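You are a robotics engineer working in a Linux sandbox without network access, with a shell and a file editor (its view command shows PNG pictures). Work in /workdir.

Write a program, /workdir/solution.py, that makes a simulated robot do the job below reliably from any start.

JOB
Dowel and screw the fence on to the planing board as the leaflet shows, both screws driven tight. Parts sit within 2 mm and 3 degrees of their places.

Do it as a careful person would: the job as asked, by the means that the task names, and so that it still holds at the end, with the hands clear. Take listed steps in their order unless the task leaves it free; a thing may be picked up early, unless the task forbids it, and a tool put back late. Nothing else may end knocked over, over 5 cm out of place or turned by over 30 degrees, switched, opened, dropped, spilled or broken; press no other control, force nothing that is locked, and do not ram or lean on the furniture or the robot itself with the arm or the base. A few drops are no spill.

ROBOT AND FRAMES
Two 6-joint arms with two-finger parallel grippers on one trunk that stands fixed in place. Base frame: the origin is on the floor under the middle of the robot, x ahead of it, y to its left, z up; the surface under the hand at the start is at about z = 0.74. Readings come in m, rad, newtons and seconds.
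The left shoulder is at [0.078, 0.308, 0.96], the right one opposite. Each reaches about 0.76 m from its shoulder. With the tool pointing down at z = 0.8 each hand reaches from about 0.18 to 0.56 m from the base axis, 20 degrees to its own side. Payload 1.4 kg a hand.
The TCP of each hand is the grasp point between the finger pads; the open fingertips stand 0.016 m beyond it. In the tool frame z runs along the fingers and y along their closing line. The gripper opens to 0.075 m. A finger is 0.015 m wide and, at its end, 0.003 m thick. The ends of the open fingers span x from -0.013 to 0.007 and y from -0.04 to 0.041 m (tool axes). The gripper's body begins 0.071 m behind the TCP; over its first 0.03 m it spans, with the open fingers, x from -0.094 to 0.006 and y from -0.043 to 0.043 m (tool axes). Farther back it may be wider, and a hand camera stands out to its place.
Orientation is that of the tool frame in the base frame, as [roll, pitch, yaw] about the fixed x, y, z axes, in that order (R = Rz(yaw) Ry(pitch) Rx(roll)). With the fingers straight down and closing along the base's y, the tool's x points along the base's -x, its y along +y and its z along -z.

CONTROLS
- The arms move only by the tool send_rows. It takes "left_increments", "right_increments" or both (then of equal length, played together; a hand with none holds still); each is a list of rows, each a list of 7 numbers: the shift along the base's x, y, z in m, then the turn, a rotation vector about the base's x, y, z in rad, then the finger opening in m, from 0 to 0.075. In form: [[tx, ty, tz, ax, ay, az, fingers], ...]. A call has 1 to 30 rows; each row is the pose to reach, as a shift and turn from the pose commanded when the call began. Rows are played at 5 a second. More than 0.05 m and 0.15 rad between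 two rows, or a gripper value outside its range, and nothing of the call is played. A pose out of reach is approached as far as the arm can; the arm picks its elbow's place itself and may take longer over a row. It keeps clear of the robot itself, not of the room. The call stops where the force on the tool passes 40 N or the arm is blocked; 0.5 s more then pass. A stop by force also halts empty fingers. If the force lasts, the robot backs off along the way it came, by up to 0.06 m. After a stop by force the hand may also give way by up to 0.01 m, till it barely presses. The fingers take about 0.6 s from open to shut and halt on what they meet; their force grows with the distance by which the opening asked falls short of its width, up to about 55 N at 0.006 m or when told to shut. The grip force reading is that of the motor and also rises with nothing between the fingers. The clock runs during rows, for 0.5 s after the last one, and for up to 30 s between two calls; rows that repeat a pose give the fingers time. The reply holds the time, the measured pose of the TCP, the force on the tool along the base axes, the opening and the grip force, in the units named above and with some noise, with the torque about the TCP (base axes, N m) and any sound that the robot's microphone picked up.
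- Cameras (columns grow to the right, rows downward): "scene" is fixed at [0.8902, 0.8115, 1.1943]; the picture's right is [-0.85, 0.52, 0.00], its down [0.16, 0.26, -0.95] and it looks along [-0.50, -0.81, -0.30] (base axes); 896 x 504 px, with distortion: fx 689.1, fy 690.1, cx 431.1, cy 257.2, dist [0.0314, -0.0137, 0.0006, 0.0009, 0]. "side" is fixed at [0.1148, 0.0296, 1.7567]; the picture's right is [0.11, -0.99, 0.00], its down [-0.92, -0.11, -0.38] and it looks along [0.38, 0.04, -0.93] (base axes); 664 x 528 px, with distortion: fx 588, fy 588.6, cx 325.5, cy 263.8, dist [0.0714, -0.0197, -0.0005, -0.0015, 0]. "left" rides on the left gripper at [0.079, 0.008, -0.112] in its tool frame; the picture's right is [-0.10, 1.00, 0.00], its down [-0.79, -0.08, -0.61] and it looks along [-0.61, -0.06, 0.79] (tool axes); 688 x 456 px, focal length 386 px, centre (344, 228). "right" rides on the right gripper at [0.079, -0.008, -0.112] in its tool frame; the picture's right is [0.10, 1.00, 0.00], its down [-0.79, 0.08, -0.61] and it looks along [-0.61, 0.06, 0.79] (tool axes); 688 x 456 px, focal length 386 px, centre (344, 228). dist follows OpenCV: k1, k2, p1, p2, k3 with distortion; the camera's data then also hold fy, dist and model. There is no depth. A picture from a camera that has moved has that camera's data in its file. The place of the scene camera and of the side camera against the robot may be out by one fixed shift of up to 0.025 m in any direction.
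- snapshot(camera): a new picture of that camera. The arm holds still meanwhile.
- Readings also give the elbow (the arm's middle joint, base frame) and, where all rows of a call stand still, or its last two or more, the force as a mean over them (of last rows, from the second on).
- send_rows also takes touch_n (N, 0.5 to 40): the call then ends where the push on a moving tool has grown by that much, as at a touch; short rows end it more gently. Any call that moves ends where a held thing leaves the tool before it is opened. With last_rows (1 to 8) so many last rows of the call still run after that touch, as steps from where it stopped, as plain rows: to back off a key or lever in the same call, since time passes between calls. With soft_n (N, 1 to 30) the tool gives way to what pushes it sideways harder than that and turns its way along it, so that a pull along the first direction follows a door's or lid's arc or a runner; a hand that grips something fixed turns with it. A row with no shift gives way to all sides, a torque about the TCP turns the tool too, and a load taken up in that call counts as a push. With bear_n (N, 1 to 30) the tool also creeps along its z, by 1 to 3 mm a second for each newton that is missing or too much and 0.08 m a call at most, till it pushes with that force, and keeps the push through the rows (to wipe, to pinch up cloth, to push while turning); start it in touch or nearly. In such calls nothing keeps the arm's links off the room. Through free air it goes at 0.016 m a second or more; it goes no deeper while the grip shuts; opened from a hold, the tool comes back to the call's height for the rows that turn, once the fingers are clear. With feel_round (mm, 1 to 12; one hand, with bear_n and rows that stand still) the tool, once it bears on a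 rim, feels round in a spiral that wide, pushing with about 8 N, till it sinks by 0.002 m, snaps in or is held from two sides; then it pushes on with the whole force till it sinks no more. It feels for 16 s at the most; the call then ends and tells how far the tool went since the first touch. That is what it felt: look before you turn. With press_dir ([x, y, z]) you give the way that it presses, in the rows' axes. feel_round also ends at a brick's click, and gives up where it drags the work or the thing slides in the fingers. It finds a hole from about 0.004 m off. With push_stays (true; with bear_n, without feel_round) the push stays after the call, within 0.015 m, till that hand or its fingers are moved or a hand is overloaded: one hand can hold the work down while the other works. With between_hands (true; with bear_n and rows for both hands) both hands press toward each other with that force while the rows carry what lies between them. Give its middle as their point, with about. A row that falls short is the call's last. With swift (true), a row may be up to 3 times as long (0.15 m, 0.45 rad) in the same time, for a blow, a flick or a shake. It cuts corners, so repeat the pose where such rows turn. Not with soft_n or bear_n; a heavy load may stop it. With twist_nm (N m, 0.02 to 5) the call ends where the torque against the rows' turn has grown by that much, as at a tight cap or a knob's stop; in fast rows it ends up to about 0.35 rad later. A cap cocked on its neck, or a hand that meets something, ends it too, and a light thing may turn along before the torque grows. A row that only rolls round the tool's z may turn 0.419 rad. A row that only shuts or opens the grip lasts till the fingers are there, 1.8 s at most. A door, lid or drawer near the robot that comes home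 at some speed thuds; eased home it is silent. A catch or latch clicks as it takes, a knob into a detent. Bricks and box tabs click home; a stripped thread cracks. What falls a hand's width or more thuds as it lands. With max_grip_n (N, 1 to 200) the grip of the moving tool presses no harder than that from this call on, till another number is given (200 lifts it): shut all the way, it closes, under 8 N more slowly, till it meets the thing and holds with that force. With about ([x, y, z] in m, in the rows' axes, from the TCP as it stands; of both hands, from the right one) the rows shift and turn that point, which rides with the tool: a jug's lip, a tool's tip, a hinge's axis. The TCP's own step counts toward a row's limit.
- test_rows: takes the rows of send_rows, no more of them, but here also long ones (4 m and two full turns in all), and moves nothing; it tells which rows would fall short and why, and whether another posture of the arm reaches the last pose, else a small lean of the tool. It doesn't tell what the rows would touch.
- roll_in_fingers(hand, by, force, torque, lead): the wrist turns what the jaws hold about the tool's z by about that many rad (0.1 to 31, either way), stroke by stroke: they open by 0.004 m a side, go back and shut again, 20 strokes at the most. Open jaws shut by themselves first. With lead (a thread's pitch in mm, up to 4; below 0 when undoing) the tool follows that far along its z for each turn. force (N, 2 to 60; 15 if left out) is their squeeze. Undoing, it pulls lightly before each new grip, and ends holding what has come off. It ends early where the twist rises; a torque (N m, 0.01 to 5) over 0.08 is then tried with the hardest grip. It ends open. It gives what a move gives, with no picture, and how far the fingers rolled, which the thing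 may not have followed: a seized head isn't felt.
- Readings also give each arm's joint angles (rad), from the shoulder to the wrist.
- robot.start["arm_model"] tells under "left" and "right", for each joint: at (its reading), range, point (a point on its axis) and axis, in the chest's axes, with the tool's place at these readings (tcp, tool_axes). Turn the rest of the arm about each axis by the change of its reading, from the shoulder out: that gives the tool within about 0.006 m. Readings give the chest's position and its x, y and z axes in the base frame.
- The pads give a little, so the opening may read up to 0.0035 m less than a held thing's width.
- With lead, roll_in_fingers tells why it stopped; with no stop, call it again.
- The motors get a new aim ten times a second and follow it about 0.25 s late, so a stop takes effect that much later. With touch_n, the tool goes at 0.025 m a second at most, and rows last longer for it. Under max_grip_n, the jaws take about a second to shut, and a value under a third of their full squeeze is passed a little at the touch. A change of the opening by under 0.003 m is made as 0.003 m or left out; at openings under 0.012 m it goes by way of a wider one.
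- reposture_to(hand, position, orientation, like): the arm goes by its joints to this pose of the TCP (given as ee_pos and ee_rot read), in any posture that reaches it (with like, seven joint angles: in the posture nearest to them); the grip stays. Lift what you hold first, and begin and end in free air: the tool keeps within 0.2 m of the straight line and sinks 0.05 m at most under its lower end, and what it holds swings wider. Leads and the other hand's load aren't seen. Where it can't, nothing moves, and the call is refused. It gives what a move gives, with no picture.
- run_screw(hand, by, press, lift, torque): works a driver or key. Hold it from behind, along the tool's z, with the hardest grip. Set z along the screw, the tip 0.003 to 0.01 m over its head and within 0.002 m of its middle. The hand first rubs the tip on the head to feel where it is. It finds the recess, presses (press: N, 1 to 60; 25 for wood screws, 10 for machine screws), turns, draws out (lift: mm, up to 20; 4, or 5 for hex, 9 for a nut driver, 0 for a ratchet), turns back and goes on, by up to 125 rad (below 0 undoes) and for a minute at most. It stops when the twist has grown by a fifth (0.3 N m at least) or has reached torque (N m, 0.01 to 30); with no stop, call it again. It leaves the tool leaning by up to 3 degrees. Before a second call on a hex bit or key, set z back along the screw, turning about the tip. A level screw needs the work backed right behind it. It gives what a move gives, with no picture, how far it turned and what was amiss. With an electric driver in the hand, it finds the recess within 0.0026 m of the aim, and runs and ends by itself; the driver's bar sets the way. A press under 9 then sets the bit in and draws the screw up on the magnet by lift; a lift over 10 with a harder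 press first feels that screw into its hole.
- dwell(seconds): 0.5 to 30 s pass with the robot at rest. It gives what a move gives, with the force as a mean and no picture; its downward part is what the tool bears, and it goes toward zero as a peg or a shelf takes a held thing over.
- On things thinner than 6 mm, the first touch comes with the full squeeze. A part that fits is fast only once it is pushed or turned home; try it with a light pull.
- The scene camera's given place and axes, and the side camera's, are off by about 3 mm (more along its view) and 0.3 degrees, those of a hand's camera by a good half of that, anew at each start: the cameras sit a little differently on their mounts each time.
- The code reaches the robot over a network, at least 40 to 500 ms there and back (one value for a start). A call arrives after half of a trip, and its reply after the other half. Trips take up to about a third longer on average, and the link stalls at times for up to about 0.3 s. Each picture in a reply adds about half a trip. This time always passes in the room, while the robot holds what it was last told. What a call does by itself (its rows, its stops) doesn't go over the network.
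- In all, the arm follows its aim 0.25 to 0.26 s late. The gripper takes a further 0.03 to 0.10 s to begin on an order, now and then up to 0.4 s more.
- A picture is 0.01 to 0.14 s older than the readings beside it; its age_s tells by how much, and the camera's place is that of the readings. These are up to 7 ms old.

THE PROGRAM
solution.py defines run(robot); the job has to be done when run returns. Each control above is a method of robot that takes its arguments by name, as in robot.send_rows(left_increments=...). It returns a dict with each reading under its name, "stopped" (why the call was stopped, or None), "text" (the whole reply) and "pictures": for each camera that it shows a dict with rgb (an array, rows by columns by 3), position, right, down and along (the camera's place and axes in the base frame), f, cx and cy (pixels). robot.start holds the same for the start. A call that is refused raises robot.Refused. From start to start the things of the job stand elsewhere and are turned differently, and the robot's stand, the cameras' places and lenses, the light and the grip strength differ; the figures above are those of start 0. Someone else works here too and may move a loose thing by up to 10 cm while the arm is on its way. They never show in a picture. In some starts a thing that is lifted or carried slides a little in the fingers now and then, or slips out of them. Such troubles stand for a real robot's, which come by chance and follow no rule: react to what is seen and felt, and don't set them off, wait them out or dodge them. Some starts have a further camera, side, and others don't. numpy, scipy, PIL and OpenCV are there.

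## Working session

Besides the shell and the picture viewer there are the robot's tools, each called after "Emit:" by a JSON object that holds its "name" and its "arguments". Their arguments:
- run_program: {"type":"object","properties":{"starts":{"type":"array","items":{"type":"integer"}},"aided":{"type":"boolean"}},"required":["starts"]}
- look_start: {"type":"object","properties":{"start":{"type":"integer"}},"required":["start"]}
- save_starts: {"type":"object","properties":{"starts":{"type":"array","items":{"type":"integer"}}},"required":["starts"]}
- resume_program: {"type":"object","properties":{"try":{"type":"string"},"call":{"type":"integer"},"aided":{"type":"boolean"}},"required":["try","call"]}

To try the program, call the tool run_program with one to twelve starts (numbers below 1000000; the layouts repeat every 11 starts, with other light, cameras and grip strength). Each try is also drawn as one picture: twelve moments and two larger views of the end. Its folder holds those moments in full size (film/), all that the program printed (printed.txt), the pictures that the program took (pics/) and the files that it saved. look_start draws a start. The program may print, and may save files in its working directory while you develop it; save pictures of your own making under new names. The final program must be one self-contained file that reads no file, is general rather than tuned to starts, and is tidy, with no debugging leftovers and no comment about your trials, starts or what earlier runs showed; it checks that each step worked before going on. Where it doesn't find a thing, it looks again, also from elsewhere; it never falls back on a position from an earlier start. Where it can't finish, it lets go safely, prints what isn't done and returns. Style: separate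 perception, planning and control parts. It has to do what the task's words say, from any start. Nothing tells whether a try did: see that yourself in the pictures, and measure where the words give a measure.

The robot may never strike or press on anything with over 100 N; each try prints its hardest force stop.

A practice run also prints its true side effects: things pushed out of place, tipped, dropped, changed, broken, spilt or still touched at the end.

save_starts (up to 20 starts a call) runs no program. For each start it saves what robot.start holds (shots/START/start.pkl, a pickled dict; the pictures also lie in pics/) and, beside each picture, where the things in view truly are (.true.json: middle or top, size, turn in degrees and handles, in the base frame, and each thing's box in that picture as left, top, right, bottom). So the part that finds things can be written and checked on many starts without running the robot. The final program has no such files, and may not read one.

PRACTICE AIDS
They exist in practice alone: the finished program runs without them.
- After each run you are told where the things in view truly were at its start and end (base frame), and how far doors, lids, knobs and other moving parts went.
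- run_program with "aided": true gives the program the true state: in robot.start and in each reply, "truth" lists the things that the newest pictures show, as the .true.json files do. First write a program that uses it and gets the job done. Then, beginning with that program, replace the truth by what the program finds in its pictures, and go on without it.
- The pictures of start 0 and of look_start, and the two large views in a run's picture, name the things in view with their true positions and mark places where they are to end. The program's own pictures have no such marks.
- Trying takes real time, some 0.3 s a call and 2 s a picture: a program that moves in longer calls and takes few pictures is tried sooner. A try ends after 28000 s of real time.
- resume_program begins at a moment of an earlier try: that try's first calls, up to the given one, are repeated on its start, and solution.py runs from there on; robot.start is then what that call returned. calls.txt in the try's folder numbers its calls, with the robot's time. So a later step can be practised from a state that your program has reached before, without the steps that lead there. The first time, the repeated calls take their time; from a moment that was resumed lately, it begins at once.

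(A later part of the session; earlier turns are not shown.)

View /workdir/v/m.png

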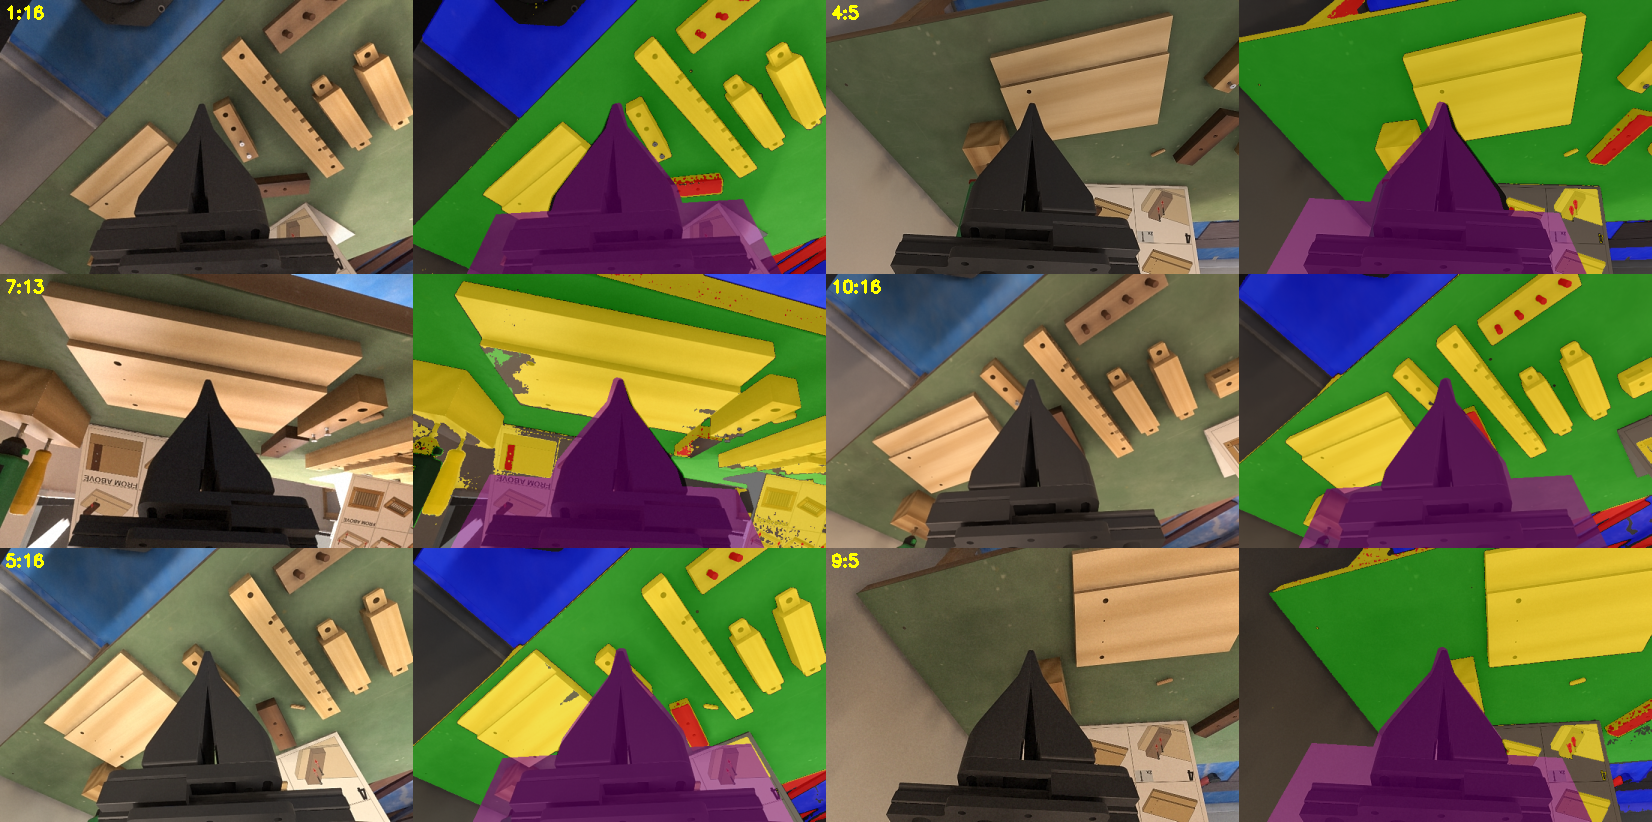

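```bash
cd /workdir; ls; ls src dev; wc -l src/*; cat src/00_head.py src/10_arm.py
```

```text
dev
pics
runs
shots
solution.py
src
start0
v
dev:
__pycache__
build.py
e1.py
e2.py
e3.py
e4.py
e5.py
e6.py
e7.py
harness.py
kin.py
log.py
mont.py
off.py
sol.py
vis0.py
xp.py

src:
00_head.py
10_arm.py
20_view.py
22_things.py
40_hand.py
  143 src/00_head.py
  163 src/10_arm.py
  313 src/20_view.py
   27 src/22_things.py
  120 src/40_hand.py
  766 total
"""Dowel and screw the fence on to the planing board.

The file has five parts: geometry, the arm's model, perception, planning and
control. The steps of the job follow at the end.
"""
import functools
import itertools

import cv2
import numpy as np
from scipy import ndimage
from scipy.optimize import least_squares
from scipy.spatial.transform import Rotation

DEG = np.pi / 180
UP = np.array([0.0, 0.0, 1.0])
TABLE = 0.74


class Trouble(Exception):
    """A step did not work out."""


# =============================================================================
# Geometry
# =============================================================================

def rot_x(a):
    c, s = np.cos(a), np.sin(a)
    return np.array([[1, 0, 0], [0, c, -s], [0, s, c]])


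def rot_y(a):
    c, s = np.cos(a), np.sin(a)
    return np.array([[c, 0, s], [0, 1, 0], [-s, 0, c]])


def rot_z(a):
    c, s = np.cos(a), np.sin(a)
    return np.array([[c, -s, 0], [s, c, 0], [0, 0, 1]])


def rot_exp(vector):
    return cv2.Rodrigues(np.array(vector, float))[0]


def rot_log(matrix):
    return Rotation.from_matrix(matrix).as_rotvec()


def pose(rotation=np.eye(3), place=(0, 0, 0)):
    out = np.eye(4)
    out[:3, :3] = rotation
    out[:3, 3] = place
    return out


def flat_pose(x, y, yaw, z=TABLE):
    return pose(rot_z(yaw), (x, y, z))


def inverse(frame):
    return pose(frame[:3, :3].T, -frame[:3, :3].T @ frame[:3, 3])


def apply(frame, points):
    return np.asarray(points, float) @ frame[:3, :3].T + frame[:3, 3]


def twist_exp(twist):
    return pose(rot_exp(twist[3:]), twist[:3])


def twist_log(frame):
    return np.r_[frame[:3, 3], rot_log(frame[:3, :3])]


def shifted(frame, shift):
    return pose(frame[:3, :3], frame[:3, 3] + shift)


def raised(frame, height):
    return shifted(frame, UP * height)


def difference(a, b):
    """The shift and the turn, in the base's axes, that take pose b to pose a."""
    return np.r_[a[:3, 3] - b[:3, 3], rot_log(a[:3, :3] @ b[:3, :3].T)]


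def moved(frame, change):
    return pose(rot_exp(change[3:]) @ frame[:3, :3], frame[:3, 3] + change[:3])


def blend(a, b, share):
    turn = rot_exp(share * rot_log(b[:3, :3] @ a[:3, :3].T))
    return pose(turn @ a[:3, :3], a[:3, 3] + share * (b[:3, 3] - a[:3, 3]))


def gap(a, b):
    """Distance and angle between two poses."""
    return norm(a[:3, 3] - b[:3, 3]), norm(rot_log(a[:3, :3] @ b[:3, :3].T))


def yaw_of(frame):
    return np.arctan2(frame[1, 0], frame[0, 0])


def wrap(angle, period=2 * np.pi):
    return (angle + period / 2) % period - period / 2


def norm(vector):
    return float(np.linalg.norm(vector))


def unit(vectors):
    vectors = np.asarray(vectors, float)
    return vectors / (np.linalg.norm(vectors, axis=-1, keepdims=True) + 1e-12)


def turn_between(a, b):
    """The least rotation that takes direction a to direction b."""
    axis = np.cross(a, b)
    return rot_exp(unit(axis) * np.arctan2(norm(axis), np.dot(a, b)))


def adjoint(frame):
    """Takes a twist about the frame's origin and axes into the parent frame."""
    rotation = frame[:3, :3]
    lever = np.cross(frame[:3, 3], rotation.T).T
    return np.block([[rotation, lever], [np.zeros((3, 3)), rotation]])


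def spread(shift, turn):
    """Covariance of a twist, from standard deviations in m and rad."""
    return np.diag(np.r_[np.ones(3) * shift, np.ones(3) * turn] ** 2)


def aim(yaw, tilt=0.0, side=0.0):
    """Tool orientation: fingers down, swung forward along yaw by tilt and to its left by side."""
    return rot_z(yaw) @ rot_x(side) @ rot_y(-tilt) @ np.diag([-1.0, 1.0, -1.0])


# =============================================================================
# The arm's model: kinematics, and what separates the true pose from the reading
# =============================================================================

class Kinematics:
    """Closed-form kinematics. Joints: base, shoulder, elbow, wrist pitch, wrist yaw, roll."""

    TOOL = np.array([[0.0, 0, 1], [0, 1, 0], [-1, 0, 0]])
    MASSES = (1.5, 1.0, 0.5, 1.0)

    def __init__(self, model, chest):
        used = [0, 1, 3, 4, 5, 6]
        rest = np.array([0, 0, np.pi / 2, 0, np.pi / 2, 0])
        at, limits, points, axes = (np.array(model[k], float)[used] for k in ("at", "range", "point", "axis"))
        chain, joints = pose(place=chest), []
        for turn, point, axis in zip(rest - at, points, unit(axes)):
            joints.append(apply(chain, point))
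            rotation = rot_exp(axis * turn)
            chain = chain @ pose(rotation, point - rotation @ point)
        tcp = apply(chain, model["tcp"])
        self.base = np.r_[joints[0][:2], joints[1][2]]
        self.shoulder = joints[1][0] - joints[0][0]
        self.upper = joints[2][2] - joints[1][2]
        self.fore = (joints[3] - joints[2])[[0, 2]]
        self.wrist = joints[4][0] - joints[3][0]
        self.hand = np.array([joints[3][2] - tcp[2], 0, tcp[0] - joints[4][0]])
        sense = np.sign(axes[0][2])
        limits[4] = np.pi / 2 - limits[4]
        limits = np.sort(limits * np.array([sense, 1, 1, 1, sense, sense])[:, None])
        self.low, self.high = limits.T

    def chain(self, q):
        """The tool's pose, and a point and an axis for each joint."""
        turn = rot_z(q[0])
        slope = q[1] + q[2] - np.pi / 2
        pitched = turn @ rot_y(slope + q[3])
        shoulder = self.base + turn[:, 0] * self.shoulder
        elbow = shoulder + turn @ rot_y(q[1])[:, 2] * self.upper
        wrist = elbow + turn @ rot_y(slope) @ [self.fore[0], 0, self.fore[1]]
        centre = wrist + pitched[:, 0] * self.wrist
        rotation = pitched @ rot_z(q[4]) @ rot_x(q[5]) @ self.TOOL
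        points = np.array([self.base, shoulder, elbow, wrist, centre, centre])
        axes = np.array([UP, turn[:, 1], turn[:, 1], turn[:, 1], pitched[:, 2], rotation[:, 2]])
        return pose(rotation, centre + rotation @ self.hand), points, axes

    def forward(self, q):
        return self.chain(q)[0]

    def solve(self, tool):
        """Joint angles for a pose, and the length that the arm could still stretch."""
        centre = tool[:3, 3] - tool[:3, :3] @ self.hand - self.base
        azimuth = np.arctan2(centre[1], centre[0])
        m = rot_z(-azimuth) @ tool[:3, :3] @ self.TOOL.T
        pitch = np.arctan2(-m[2, 0], m[0, 0])
        x = np.hypot(centre[0], centre[1]) - self.shoulder - self.wrist * np.cos(pitch)
        z = centre[2] + self.wrist * np.sin(pitch)
        a, b, span = self.upper, np.hypot(*self.fore), np.hypot(x, z)
        bend = np.arccos(min(1, max(-1, (span ** 2 - a * a - b * b) / (2 * a * b))))
        shoulder = np.pi / 2 - np.arctan2(z, x) - np.arctan2(b * np.sin(bend), a + b * np.cos(bend))
        elbow = bend + np.arctan2(self.fore[1], self.fore[0])
        q = np.array([azimuth, shoulder, elbow, pitch - shoulder - elbow + np.pi / 2,
                      np.arcsin(min(1, max(-1, m[1, 0]))), np.arctan2(-m[1, 2], m[1, 1])])
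        return q, a + b - span

    def joints(self, tool):
        return self.solve(tool)[0]

    def room(self, tool):
        """How far inside the workspace a pose lies, in m; 0.1 rad to a joint's stop counts as 0.01."""
        q, stretch = self.solve(tool)
        return min(stretch, 0.1 * np.min(q - self.low), 0.1 * np.min(self.high - q))

    def weight_torques(self, q):
        """What the arm's own weight does to each joint."""
        _, points, axes = self.chain(q)
        centres = [(points[1] + points[2]) / 2, (points[2] + points[3]) / 2, points[4], points[4] + 0.055 * axes[5]]
        carried = np.array(self.MASSES) * (np.array([1, 2, 3, 5]) >= np.arange(6)[:, None])
        lever = carried @ np.array(centres) - carried.sum(1)[:, None] * points
        return 9.81 * (axes[:, 1] * lever[:, 0] - axes[:, 0] * lever[:, 1])

    def load_torques(self, q, loads):
        """What loads do to each joint. A load is a force in the base's axes and its point in the tool frame."""
        tool, points, axes = self.chain(q)
        return sum((np.sum(np.cross(apply(tool, point) - points, force) * axes, 1) for force, point in loads), np.zeros(6))


class Calibration:
    """Estimates both arms' joint offsets, sag and camera mounts from sightings of flat-lying things."""

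    PRIOR_MEAN = np.r_[np.zeros(6), np.array([0.03, 0.15, 0.35, 0.35]) * DEG, np.zeros(6)]
    PRIOR_SPREAD = np.r_[np.array([0.6, 1.0, 1.5, 1.6, 1.5, 2.5]) * DEG, np.array([0.05, 0.15, 0.3, 0.3]) * DEG,
                         np.full(3, 0.0015), np.full(3, 0.15 * DEG)]
    PLAY = spread(0.0007, 0.13 * DEG)

    def __init__(self, kinematics):
        self.kinematics = kinematics
        self.terms = {side: self.PRIOR_MEAN.copy() for side in kinematics}
        self.lift = 0.0
        self.marks = []
        self.sightings = []

    def _true(self, side, q, torques, terms, lift):
        bent = q + terms[:6]
        bent[1:5] += terms[6:10] * torques[1:5]
        return raised(self.kinematics[side].forward(bent), lift)

    def true(self, side, read, loads=()):
        """Where the tool truly is at this reading."""
        arm = self.kinematics[side]
        q = arm.joints(read)
        return self._true(side, q, arm.weight_torques(q) + arm.load_torques(q, loads), self.terms[side], self.lift)

    def reading(self, side, true, loads=()):
        """The reading at which the tool truly has this pose."""
        arm, terms = self.kinematics[side], self.terms[side]
        q = arm.joints(raised(true, -self.lift)) - terms[:6]
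        q[1:5] -= terms[6:10] * (arm.weight_torques(q) + arm.load_torques(q, loads))[1:5]
        return arm.forward(q)

    def mount(self, side, given):
        return given @ twist_exp(self.terms[side][10:])

    def new_mark(self, frame):
        self.marks.append(np.r_[frame[:2, 3], yaw_of(frame)])
        return len(self.marks) - 1

    def mark(self, index):
        return flat_pose(*self.marks[index])

    def add(self, view, mark, fit):
        """Takes in the fit of a mark in a view and solves again."""
        arm = self.kinematics[view.side]
        q = arm.joints(view.read)
        covariance = np.linalg.inv(fit.information + np.linalg.inv(spread(0.1, 0.5))) + self.PLAY
        weight = np.linalg.inv(np.linalg.cholesky(covariance))
        self.sightings.append((view.side, q, arm.weight_torques(q), view.given_mount,
                               inverse(view.mount) @ fit.in_tool, weight, mark))
        self._solve()

    def _solve(self):
        sides = list(self.kinematics)

        def unpack(x):
            return dict(zip(sides, x[:32].reshape(2, 16))), x[32], x[33:].reshape(-1, 3)

        def residuals(x):
            terms, lift, marks = unpack(x)
            out = [(terms[side] - self.PRIOR_MEAN) / self.PRIOR_SPREAD for side in sides]
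            out.append([lift / 0.003])
            out.append((marks - self.marks).ravel() / 0.5)
            for side, q, torques, given, seen, weight, mark in self.sightings:
                camera = given @ twist_exp(terms[side][10:])
                tool = self._true(side, q, torques, terms[side], lift)
                error = weight @ twist_log(camera @ seen @ inverse(flat_pose(*marks[mark])) @ tool)
                out.append(error / (1 + error @ error / 25) ** 0.25)
            return np.concatenate(out)

        start = np.r_[self.terms[sides[0]], self.terms[sides[1]], self.lift, np.ravel(self.marks)]
        found = least_squares(residuals, start, x_scale=0.01, method="lm", ftol=1e-3, xtol=1e-5).x
        self.terms, self.lift, marks = unpack(found)
        self.marks = list(marks)
```

```bash
cd /workdir; cat src/20_view.py src/22_things.py
```

```text
# =============================================================================
# Perception: pictures, and fitting the edges of known shapes to them
# =============================================================================

# A finger, slice by slice from its tip: z, thickness, far x. Its near side is flat.
FINGER = np.array([[0.0180, 0.0012, 0.000], [0.0160, 0.0028, -0.002], [-0.009, 0.006, -0.025],
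                   [-0.034, 0.017, -0.051], [-0.052, 0.024, -0.094], [-0.070, 0.025, -0.094]])
FINGER_NEAR = 0.0065
PALM = -0.060


def sample(image, pixels):
    """Bilinear lookup at an array of (column, row) pairs."""
    pixels = np.asarray(pixels, np.float32)
    flat = pixels.reshape(-1, 2)
    padded = np.zeros((-(-len(flat) // 1024) * 1024 or 1024, 2), np.float32)
    padded[:len(flat)] = flat
    found = cv2.remap(image, padded.reshape(-1, 1024, 2), None, cv2.INTER_LINEAR, borderMode=cv2.BORDER_REPLICATE)
    return found.reshape((-1,) + image.shape[2:])[:len(flat)].reshape(pixels.shape[:-1] + image.shape[2:])


def grow(mask, pixels):
    disc = cv2.getStructuringElement(cv2.MORPH_ELLIPSE, (2 * pixels + 1, 2 * pixels + 1))
    return cv2.dilate(mask.astype(np.uint8), disc) > 0


class View:
    """A hand camera's picture, with its colours told apart and the camera's calibrated pose."""

    def __init__(self, picture, side, read, opening, calibration, loads=()):
        self.side, self.read, self.opening = side, read, opening
        self.calibration, self.loads = calibration, loads
        self.rgb = picture["rgb"].astype(np.float32)
        self.linear = (self.rgb / 255) ** 2.2
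        self.focal = picture["f"]
        self.centre = np.array([picture["cx"], picture["cy"]]) - 0.5
        self.size = np.array(self.rgb.shape[1::-1])
        u, _, v = np.linalg.svd(np.c_[picture["right"], picture["down"], picture["along"]])
        self.given_mount = inverse(read) @ pose(u @ v, picture["position"])
        self.update()
        self.gripper = self._gripper_mask()
        self.hidden = grow(self.gripper, 5)
        self._classify()

    def update(self):
        """Takes over the latest calibration."""
        self.tool = self.calibration.true(self.side, self.read, self.loads)
        self.mount = self.calibration.mount(self.side, self.given_mount)
        self.camera = self.tool @ self.mount

    def pixels(self, in_camera):
        return self.focal * in_camera[..., :2] / np.maximum(in_camera[..., 2:], 1e-3) + self.centre

    def project(self, points):
        return self.pixels(apply(inverse(self.camera), points))

    def project_held(self, in_tool):
        return self.pixels(apply(inverse(self.mount), in_tool))

    def rays(self, pixels):
        flat = (np.asarray(pixels, float) - self.centre) / self.focal
        return unit(np.concatenate([flat, np.ones_like(flat[..., :1])], -1)) @ self.camera[:3, :3].T

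    def on_level(self, pixels, height):
        """The points at that height which the pixels show."""
        rays = self.rays(pixels)
        return self.camera[:3, 3] + rays * ((height - self.camera[2, 3]) / np.minimum(rays[..., 2:], -1e-3))

    def shows(self, pixels, border=3):
        inside = np.all((pixels >= border) & (pixels <= self.size - 1 - border), -1)
        return inside & (sample(self.hidden.astype(np.float32), pixels) < 0.5)

    def outline(self, pixels):
        """Mask of the convex hull of some pixels."""
        mask = np.zeros(self.rgb.shape[:2], np.uint8)
        corners = np.round(np.clip(np.reshape(pixels, (-1, 2)), -4000, 4000)).astype(np.int32)
        cv2.fillConvexPoly(mask, cv2.convexHull(corners), 1)
        return mask > 0

    def _gripper_mask(self):
        mask = self.outline(self.project_held(list(itertools.product((-0.094, FINGER_NEAR), (-0.046, 0.046), (-0.09, PALM)))))
        for sign in (-1, 1):
            for slab in zip(FINGER, FINGER[1:]):
                corners = [(x, sign * (self.opening / 2 + y), z)
                           for z, thick, far in slab for x in (far, FINGER_NEAR) for y in (0, thick)]
                mask |= self.outline(self.project_held(corners))
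        return mask

    def _classify(self):
        """Colours as log ratios against the bench's green, which takes out the camera's cast."""
        smooth = cv2.GaussianBlur(self.rgb, (0, 0), 0.9) + 4
        red, blue = np.log(smooth[..., 0] / smooth[..., 1]), np.log(smooth[..., 2] / smooth[..., 1])
        palm = self.project_held(np.mgrid[0.006:0.007:1, -0.03:0.03:30j, -0.08:-0.072:6j].reshape(3, -1).T)
        green = np.array([np.median(sample(red, palm)) - 0.19, np.median(sample(blue, palm)) - 0.22])
        level = 3 * np.median(sample(smooth[..., 1].copy(), palm))
        for _ in range(5):
            near = (np.hypot(red - green[0], blue - green[1]) < 0.08) & ~self.hidden
            if near.sum() > 1500:
                green = np.array([red[near].mean(), blue[near].mean()])
                level = np.median(smooth[..., 1][near])
        self.red, self.blue = red - green[0], blue - green[1]
        self.light = np.log(smooth[..., 1] / level)
        seen = ~self.gripper
        self.bench = seen & (np.abs(self.red) < 0.11) & (self.blue < 0.16) & (self.blue > -0.3)
        self.floor = seen & (self.blue > 0.4) & (self.red < 0.1)
        self.walnut = seen & (self.red + 0.55 * self.blue > 0.37) & (self.red > 0.27) & (self.light < 0.25)
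        self.wood = seen & (self.red > 0.16) & (self.blue < 0.14) & ~self.walnut


class Shape:
    """Points along the sharp edges of a solid. Each has the normal of the face it bounds and a way out of that face."""

    def __init__(self):
        self.points, self.normals, self.outward = (np.zeros((0, 3)) for _ in range(3))
        self.rim = np.zeros(0, bool)

    def _add(self, points, normal, outward, rim):
        self.points = np.r_[self.points, points]
        self.normals = np.r_[self.normals, np.broadcast_to(normal, points.shape)]
        self.outward = np.r_[self.outward, np.broadcast_to(outward, points.shape)]
        self.rim = np.r_[self.rim, np.full(len(points), rim)]

    def edge(self, a, b, normal, outward, pitch=0.005):
        count = max(3, int(norm(np.subtract(b, a)) / pitch))
        share = (np.arange(count)[:, None] + 0.5) / count
        self._add(np.add(a, share * np.subtract(b, a)), normal, outward, False)

    def face(self, low, high, normal, pitch=0.005, skip=()):
        """The four edges of an axis-parallel face."""
        axes = [k for k in range(3) if normal[k] == 0]
        for across, along in (axes, axes[::-1]):
            for sign, level in ((-1, low[across]), (1, high[across])):
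                a, b, outward = np.array(low, float), np.array(high, float), np.eye(3)[across] * sign
                a[across] = b[across] = level
                if not any(np.allclose(outward, way) for way in skip):
                    self.edge(a, b, normal, outward, pitch)

    def hole(self, centre, radius, count=12):
        angles = np.arange(count) * 2 * np.pi / count
        ring = np.c_[np.cos(angles), np.sin(angles), np.zeros(count)]
        self._add(np.add(centre, radius * ring), UP, -ring, True)


class Fit:
    """A shape's pose in the tool frame, and how well the picture bears it out."""

    def __init__(self, view, in_tool, information, expected, matched, scatter):
        self.in_tool, self.information, self.world = in_tool, information, view.tool @ in_tool
        self.expected, self.matched, self.scatter = expected, matched, scatter
        self.share = matched / max(expected, 1)


def find_edges(view, pixels, across, reach, inside, outside):
    """Looks along each normal for the step from an inside to an outside mask; gives its offset and whether it was found."""
    steps = np.arange(-reach - 3, reach + 3.01, 0.5)
    line = pixels[:, None] + steps[None, :, None] * across[:, None]
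    along = across[:, None, ::-1] * [1, -1]
    colour = sum(sample(view.linear, line + k * along) for k in (-1, 0, 1)) / 3
    change = colour[:, 2:] - colour[:, :-2]
    root = np.sqrt(colour + 1e-3)
    strength = np.linalg.norm(root[:, 2:] - root[:, :-2], axis=-1)
    peak = np.zeros_like(strength, bool)
    peak[:, 5:-5] = (strength[:, 5:-5] >= strength[:, 4:-6]) & (strength[:, 5:-5] >= strength[:, 6:-4])
    middle = line[:, 1:-1]
    peak &= sample(inside, middle - 2.2 * across[:, None]) > 0.5
    peak &= sample(outside, middle + 2.2 * across[:, None]) > 0.5
    score = peak * np.minimum(strength, 0.15) * np.exp(-0.5 * (steps[1:-1] / reach) ** 2)
    best, rows = np.clip(np.argmax(score, 1), 4, score.shape[1] - 5), np.arange(len(pixels))
    window = change[rows[:, None], best[:, None] + np.arange(-4, 5)]
    weights = np.einsum("nkc,nc->nk", window, unit(window[:, 4]))
    weights = np.maximum(weights - 0.35 * weights[:, 4:5], 0)
    weights[:, 5:] *= np.cumprod(weights[:, 5:] > 0, 1)
    weights[:, 3::-1] *= np.cumprod(weights[:, 3::-1] > 0, 1)
    offset = steps[1:-1][best] + 0.5 * (weights @ np.arange(-4, 5)) / (weights.sum(1) + 1e-12)
    return offset, (score[rows, best] > 0) & (strength[rows, best] > 0.018)


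def fit_shape(view, shape, in_tool, covariance, inside, outside=None, reaches=(8, 5, 3, 2, 2), covered=None):
    """Refines a shape's pose in the tool frame from its edges, with a Gaussian prior on a twist about the TCP."""
    prior, start = np.linalg.inv(covariance), in_tool
    to_camera = inverse(view.mount)
    inside = inside.astype(np.float32)
    outside = np.ones_like(inside) if outside is None else outside.astype(np.float32)
    anything = np.ones_like(inside)
    for reach in reaches:
        frame = to_camera @ in_tool
        points = apply(frame, shape.points)
        normals, outward = shape.normals @ frame[:3, :3].T, shape.outward @ frame[:3, :3].T
        pixels = view.pixels(points)
        tangent = unit(view.pixels(points + 1e-4 * np.cross(normals, outward)) - pixels)
        across = tangent[:, ::-1] * [1, -1]
        across *= np.sign(np.sum((view.pixels(points + 1e-4 * outward) - pixels) * across, 1))[:, None]
        use = (np.sum(unit(points) * normals, 1) < -0.08) & (points[:, 2] > 0.03) & view.shows(pixels)
        use &= ~shape.rim | (reach <= 3)
        if covered is not None:
            use &= sample(covered.astype(np.float32), pixels) < 0.5
        if use.sum() < 6:
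            return Fit(view, start, np.zeros((6, 6)), int(use.sum()), 0, 9.0)
        pixels, across, rim = pixels[use], across[use], shape.rim[use]
        offset, found = find_edges(view, pixels, across, reach, inside, outside)
        if rim.any():
            offset[rim], found[rim] = find_edges(view, pixels[rim], across[rim], reach, inside, anything)
        edges = pixels + offset[:, None] * across
        found &= view.shows(edges)
        for _ in range(3):
            held = apply(in_tool, shape.points[use])
            seen = apply(to_camera, held)
            miss = np.sum((view.pixels(seen) - edges) * across, 1)
            pull = np.c_[across, -np.sum(across * seen[:, :2], 1) / seen[:, 2]] * (view.focal / seen[:, 2:]) @ to_camera[:3, :3]
            jacobian = np.c_[pull, np.cross(held, pull)]
            weight = found / (1 + (miss / (0.25 * reach)) ** 2) / 0.5 ** 2
            information = jacobian.T @ (jacobian * weight[:, None])
            gradient = jacobian.T @ (weight * miss) + prior @ twist_log(in_tool @ inverse(start))
            in_tool = twist_exp(-np.linalg.solve(information + prior, gradient)) @ in_tool
    good = found & (np.abs(miss) < 0.9)
    fit = Fit(view, in_tool, information, int(use.sum()), int(good.sum()), np.median(np.abs(miss[found])) if found.any() else 9.0)
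    fit.edges, fit.good = edges, good
    return fit


def align_roughly(view, shape, in_tool, covariance, evidence, margin):
    """Cross-entropy search for the pose at which the outline has evidence inside it and none outside."""
    random = np.random.default_rng(0)
    to_camera, mean, prior = inverse(view.mount), np.zeros(6), np.linalg.inv(covariance)
    eye = apply(inverse(in_tool), view.mount[:3, 3])
    keep = np.flatnonzero(~shape.rim & (np.sum((eye - shape.points) * shape.normals, 1) > 0))[::2]
    scale = view.focal / norm(eye)
    for band in np.geomspace(margin, 0.003, 7):
        blurred = cv2.GaussianBlur(evidence.astype(np.float32), (0, 0), 0.4 * band * scale)
        blurred[[0, -1]] = blurred[:, [0, -1]] = 0
        twists = random.multivariate_normal(mean, covariance, 500)
        turns = Rotation.from_rotvec(twists[:, 3:]).as_matrix()
        score = -0.5 * np.einsum("ni,ij,nj->n", twists, prior, twists)
        for sign in (1, -1):
            points = apply(in_tool, shape.points[keep] - sign * band * shape.outward[keep])
            placed = points @ turns.transpose(0, 2, 1) + twists[:, None, :3]
            score += sign * sample(blurred, view.pixels(apply(to_camera, placed))).sum(1)
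        best = twists[np.argsort(-score)[:35]]
        mean, covariance = best.mean(0), 1.4 * np.cov(best.T) + 1e-12 * np.eye(6)
    return twist_exp(mean) @ in_tool


def lying(view, frame, shift, turn, doubt=1.0):
    """Covariance, in the tool frame, of a thing that lies flat: it may have slid and turned, and the arm has its doubt."""
    lever = adjoint(inverse(view.tool) @ frame)
    slide = spread((shift, shift, 0), (0, 0, turn))
    return lever @ slide @ lever.T + spread(0.0015 * doubt, 0.3 * DEG * doubt)


def locate(view, shape, frame, covariance, inside, covered=None):
    """The best fit of a shape near a pose in the base frame."""
    in_tool = inverse(view.tool) @ frame
    fit = fit_shape(view, shape, in_tool, covariance, inside, covered=covered)
    for margin in (0.01, 0.02):
        if fit.share < 0.9:
            rough = align_roughly(view, shape, in_tool, covariance, inside * 1.0 - view.bench, margin)
            other = fit_shape(view, shape, rough, covariance, inside, covered=covered)
            fit = max(fit, other, key=lambda f: f.matched * f.share)
    return fit


class Plan:
    """A grid over the bench, seen from above: rows run along x, columns along y."""

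    CELL = 0.0025
    CORNER = np.array([0.15, -0.6])
    SHAPE = (320, 460)

    @classmethod
    def places(cls, cells):
        return cls.CORNER + cls.CELL * np.asarray(cells)

    @classmethod
    def cells(cls, points):
        return (np.asarray(points)[..., :2] - cls.CORNER) / cls.CELL

    @classmethod
    def warp(cls, view, image, height):
        """What an image of the view shows on the level at that height; zero where it shows nothing."""
        level = np.array([[0, cls.CELL, cls.CORNER[0]], [cls.CELL, 0, cls.CORNER[1]], [0, 0, height], [0, 0, 1]])
        lens = np.array([[view.focal, 0, view.centre[0]], [0, view.focal, view.centre[1]], [0, 0, 1]])
        matrix = lens @ inverse(view.camera)[:3] @ level
        rows, columns = np.ogrid[:cls.SHAPE[0], :cls.SHAPE[1]]
        ahead = matrix[2, 0] * columns + matrix[2, 1] * rows + matrix[2, 2] > 0.02
        return ahead * cv2.warpPerspective(image.astype(np.float32), matrix, cls.SHAPE[::-1],
                                           flags=cv2.INTER_LINEAR | cv2.WARP_INVERSE_MAP)

    @classmethod
    def footprint(cls, frame, size):
        corners = apply(frame, np.array([(-1, -1, 0), (1, -1, 0), (1, 1, 0), (-1, 1, 0)]) * size / 2)
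        mask = np.zeros(cls.SHAPE, np.uint8)
        cv2.fillConvexPoly(mask, np.round(16 * cls.cells(corners)[:, ::-1]).astype(np.int32), 1, shift=4)
        return mask > 0


def search_box(views, colour, size, count):
    """The likeliest places for a box of that colour and size that lies on the bench."""
    levels = [Plan.warp(view, colour(view) * 1.0 - (view.bench | view.floor), TABLE + size[2]) for view in views]
    against = np.min(levels, 0)
    evidence = np.where(against < -0.5, against, np.max(levels, 0))[::2, ::2].astype(np.float32)
    cell, ring = 2 * Plan.CELL, 0.015
    half = int((np.hypot(*size[:2]) / 2 + 2 * ring) / cell)
    grid = np.stack(np.mgrid[-half:half + 1, -half:half + 1], -1) * cell
    yaws, scores = np.arange(-90, 90, 4) * DEG, []
    for yaw in yaws:
        outside = np.max(np.abs(grid @ rot_z(yaw)[:2, :2]) - size[:2] / 2, -1)
        inner, outer = outside < 0, (outside > 0) & (outside < ring)
        scores.append(cv2.filter2D(evidence, -1, inner / inner.sum() - 0.5 * outer / outer.sum(), borderType=cv2.BORDER_CONSTANT))
    best, turn = np.max(scores, 0), np.argmax(scores, 0)
    peaks = np.argwhere((best == ndimage.maximum_filter(best, 7)) & (best > 0.4))
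    peaks = sorted(map(tuple, peaks), key=lambda peak: -best[peak])[:count]
    return [flat_pose(*Plan.places(2 * np.array(peak)), yaws[turn[peak]]) for peak in peaks]

# The parts, each in a frame whose origin is under its middle.
BED_SIZE = np.array([0.19, 0.26, 0.024])
BED_STEP, BED_REBATE = -0.045, 0.016
FENCE_SEAT = pose(place=(0.025, -0.085, BED_SIZE[2]))
DOWEL_HOLES = apply(FENCE_SEAT, [(-0.053, 0, 0), (0.053, 0, 0)])
PILOT_HOLES = apply(FENCE_SEAT, [(-0.020, 0, 0), (0.020, 0, 0)])
FENCE_SIZE = np.array([0.14, 0.04, 0.022])
STAND_SIZE = np.array([0.12, 0.03, 0.032])
BLOCK_SIZE = np.array([0.19, 0.07, 0.07])
DOWEL_RADIUS, DOWEL_LENGTH = 0.004, 0.030


def bed_shape():
    shape = Shape()
    x, y, z = BED_SIZE * (0.5, 0.5, 1)
    shape.face((BED_STEP, -y, z), (x, y, z), UP)
    shape.face((-x, -y, BED_REBATE), (BED_STEP, y, BED_REBATE), UP, skip=[(1, 0, 0)])
    for centre in DOWEL_HOLES:
        shape.hole(centre, DOWEL_RADIUS)
    for centre in PILOT_HOLES:
        shape.hole(centre, 0.00135, 6)
    return shape


BED = bed_shape()
```

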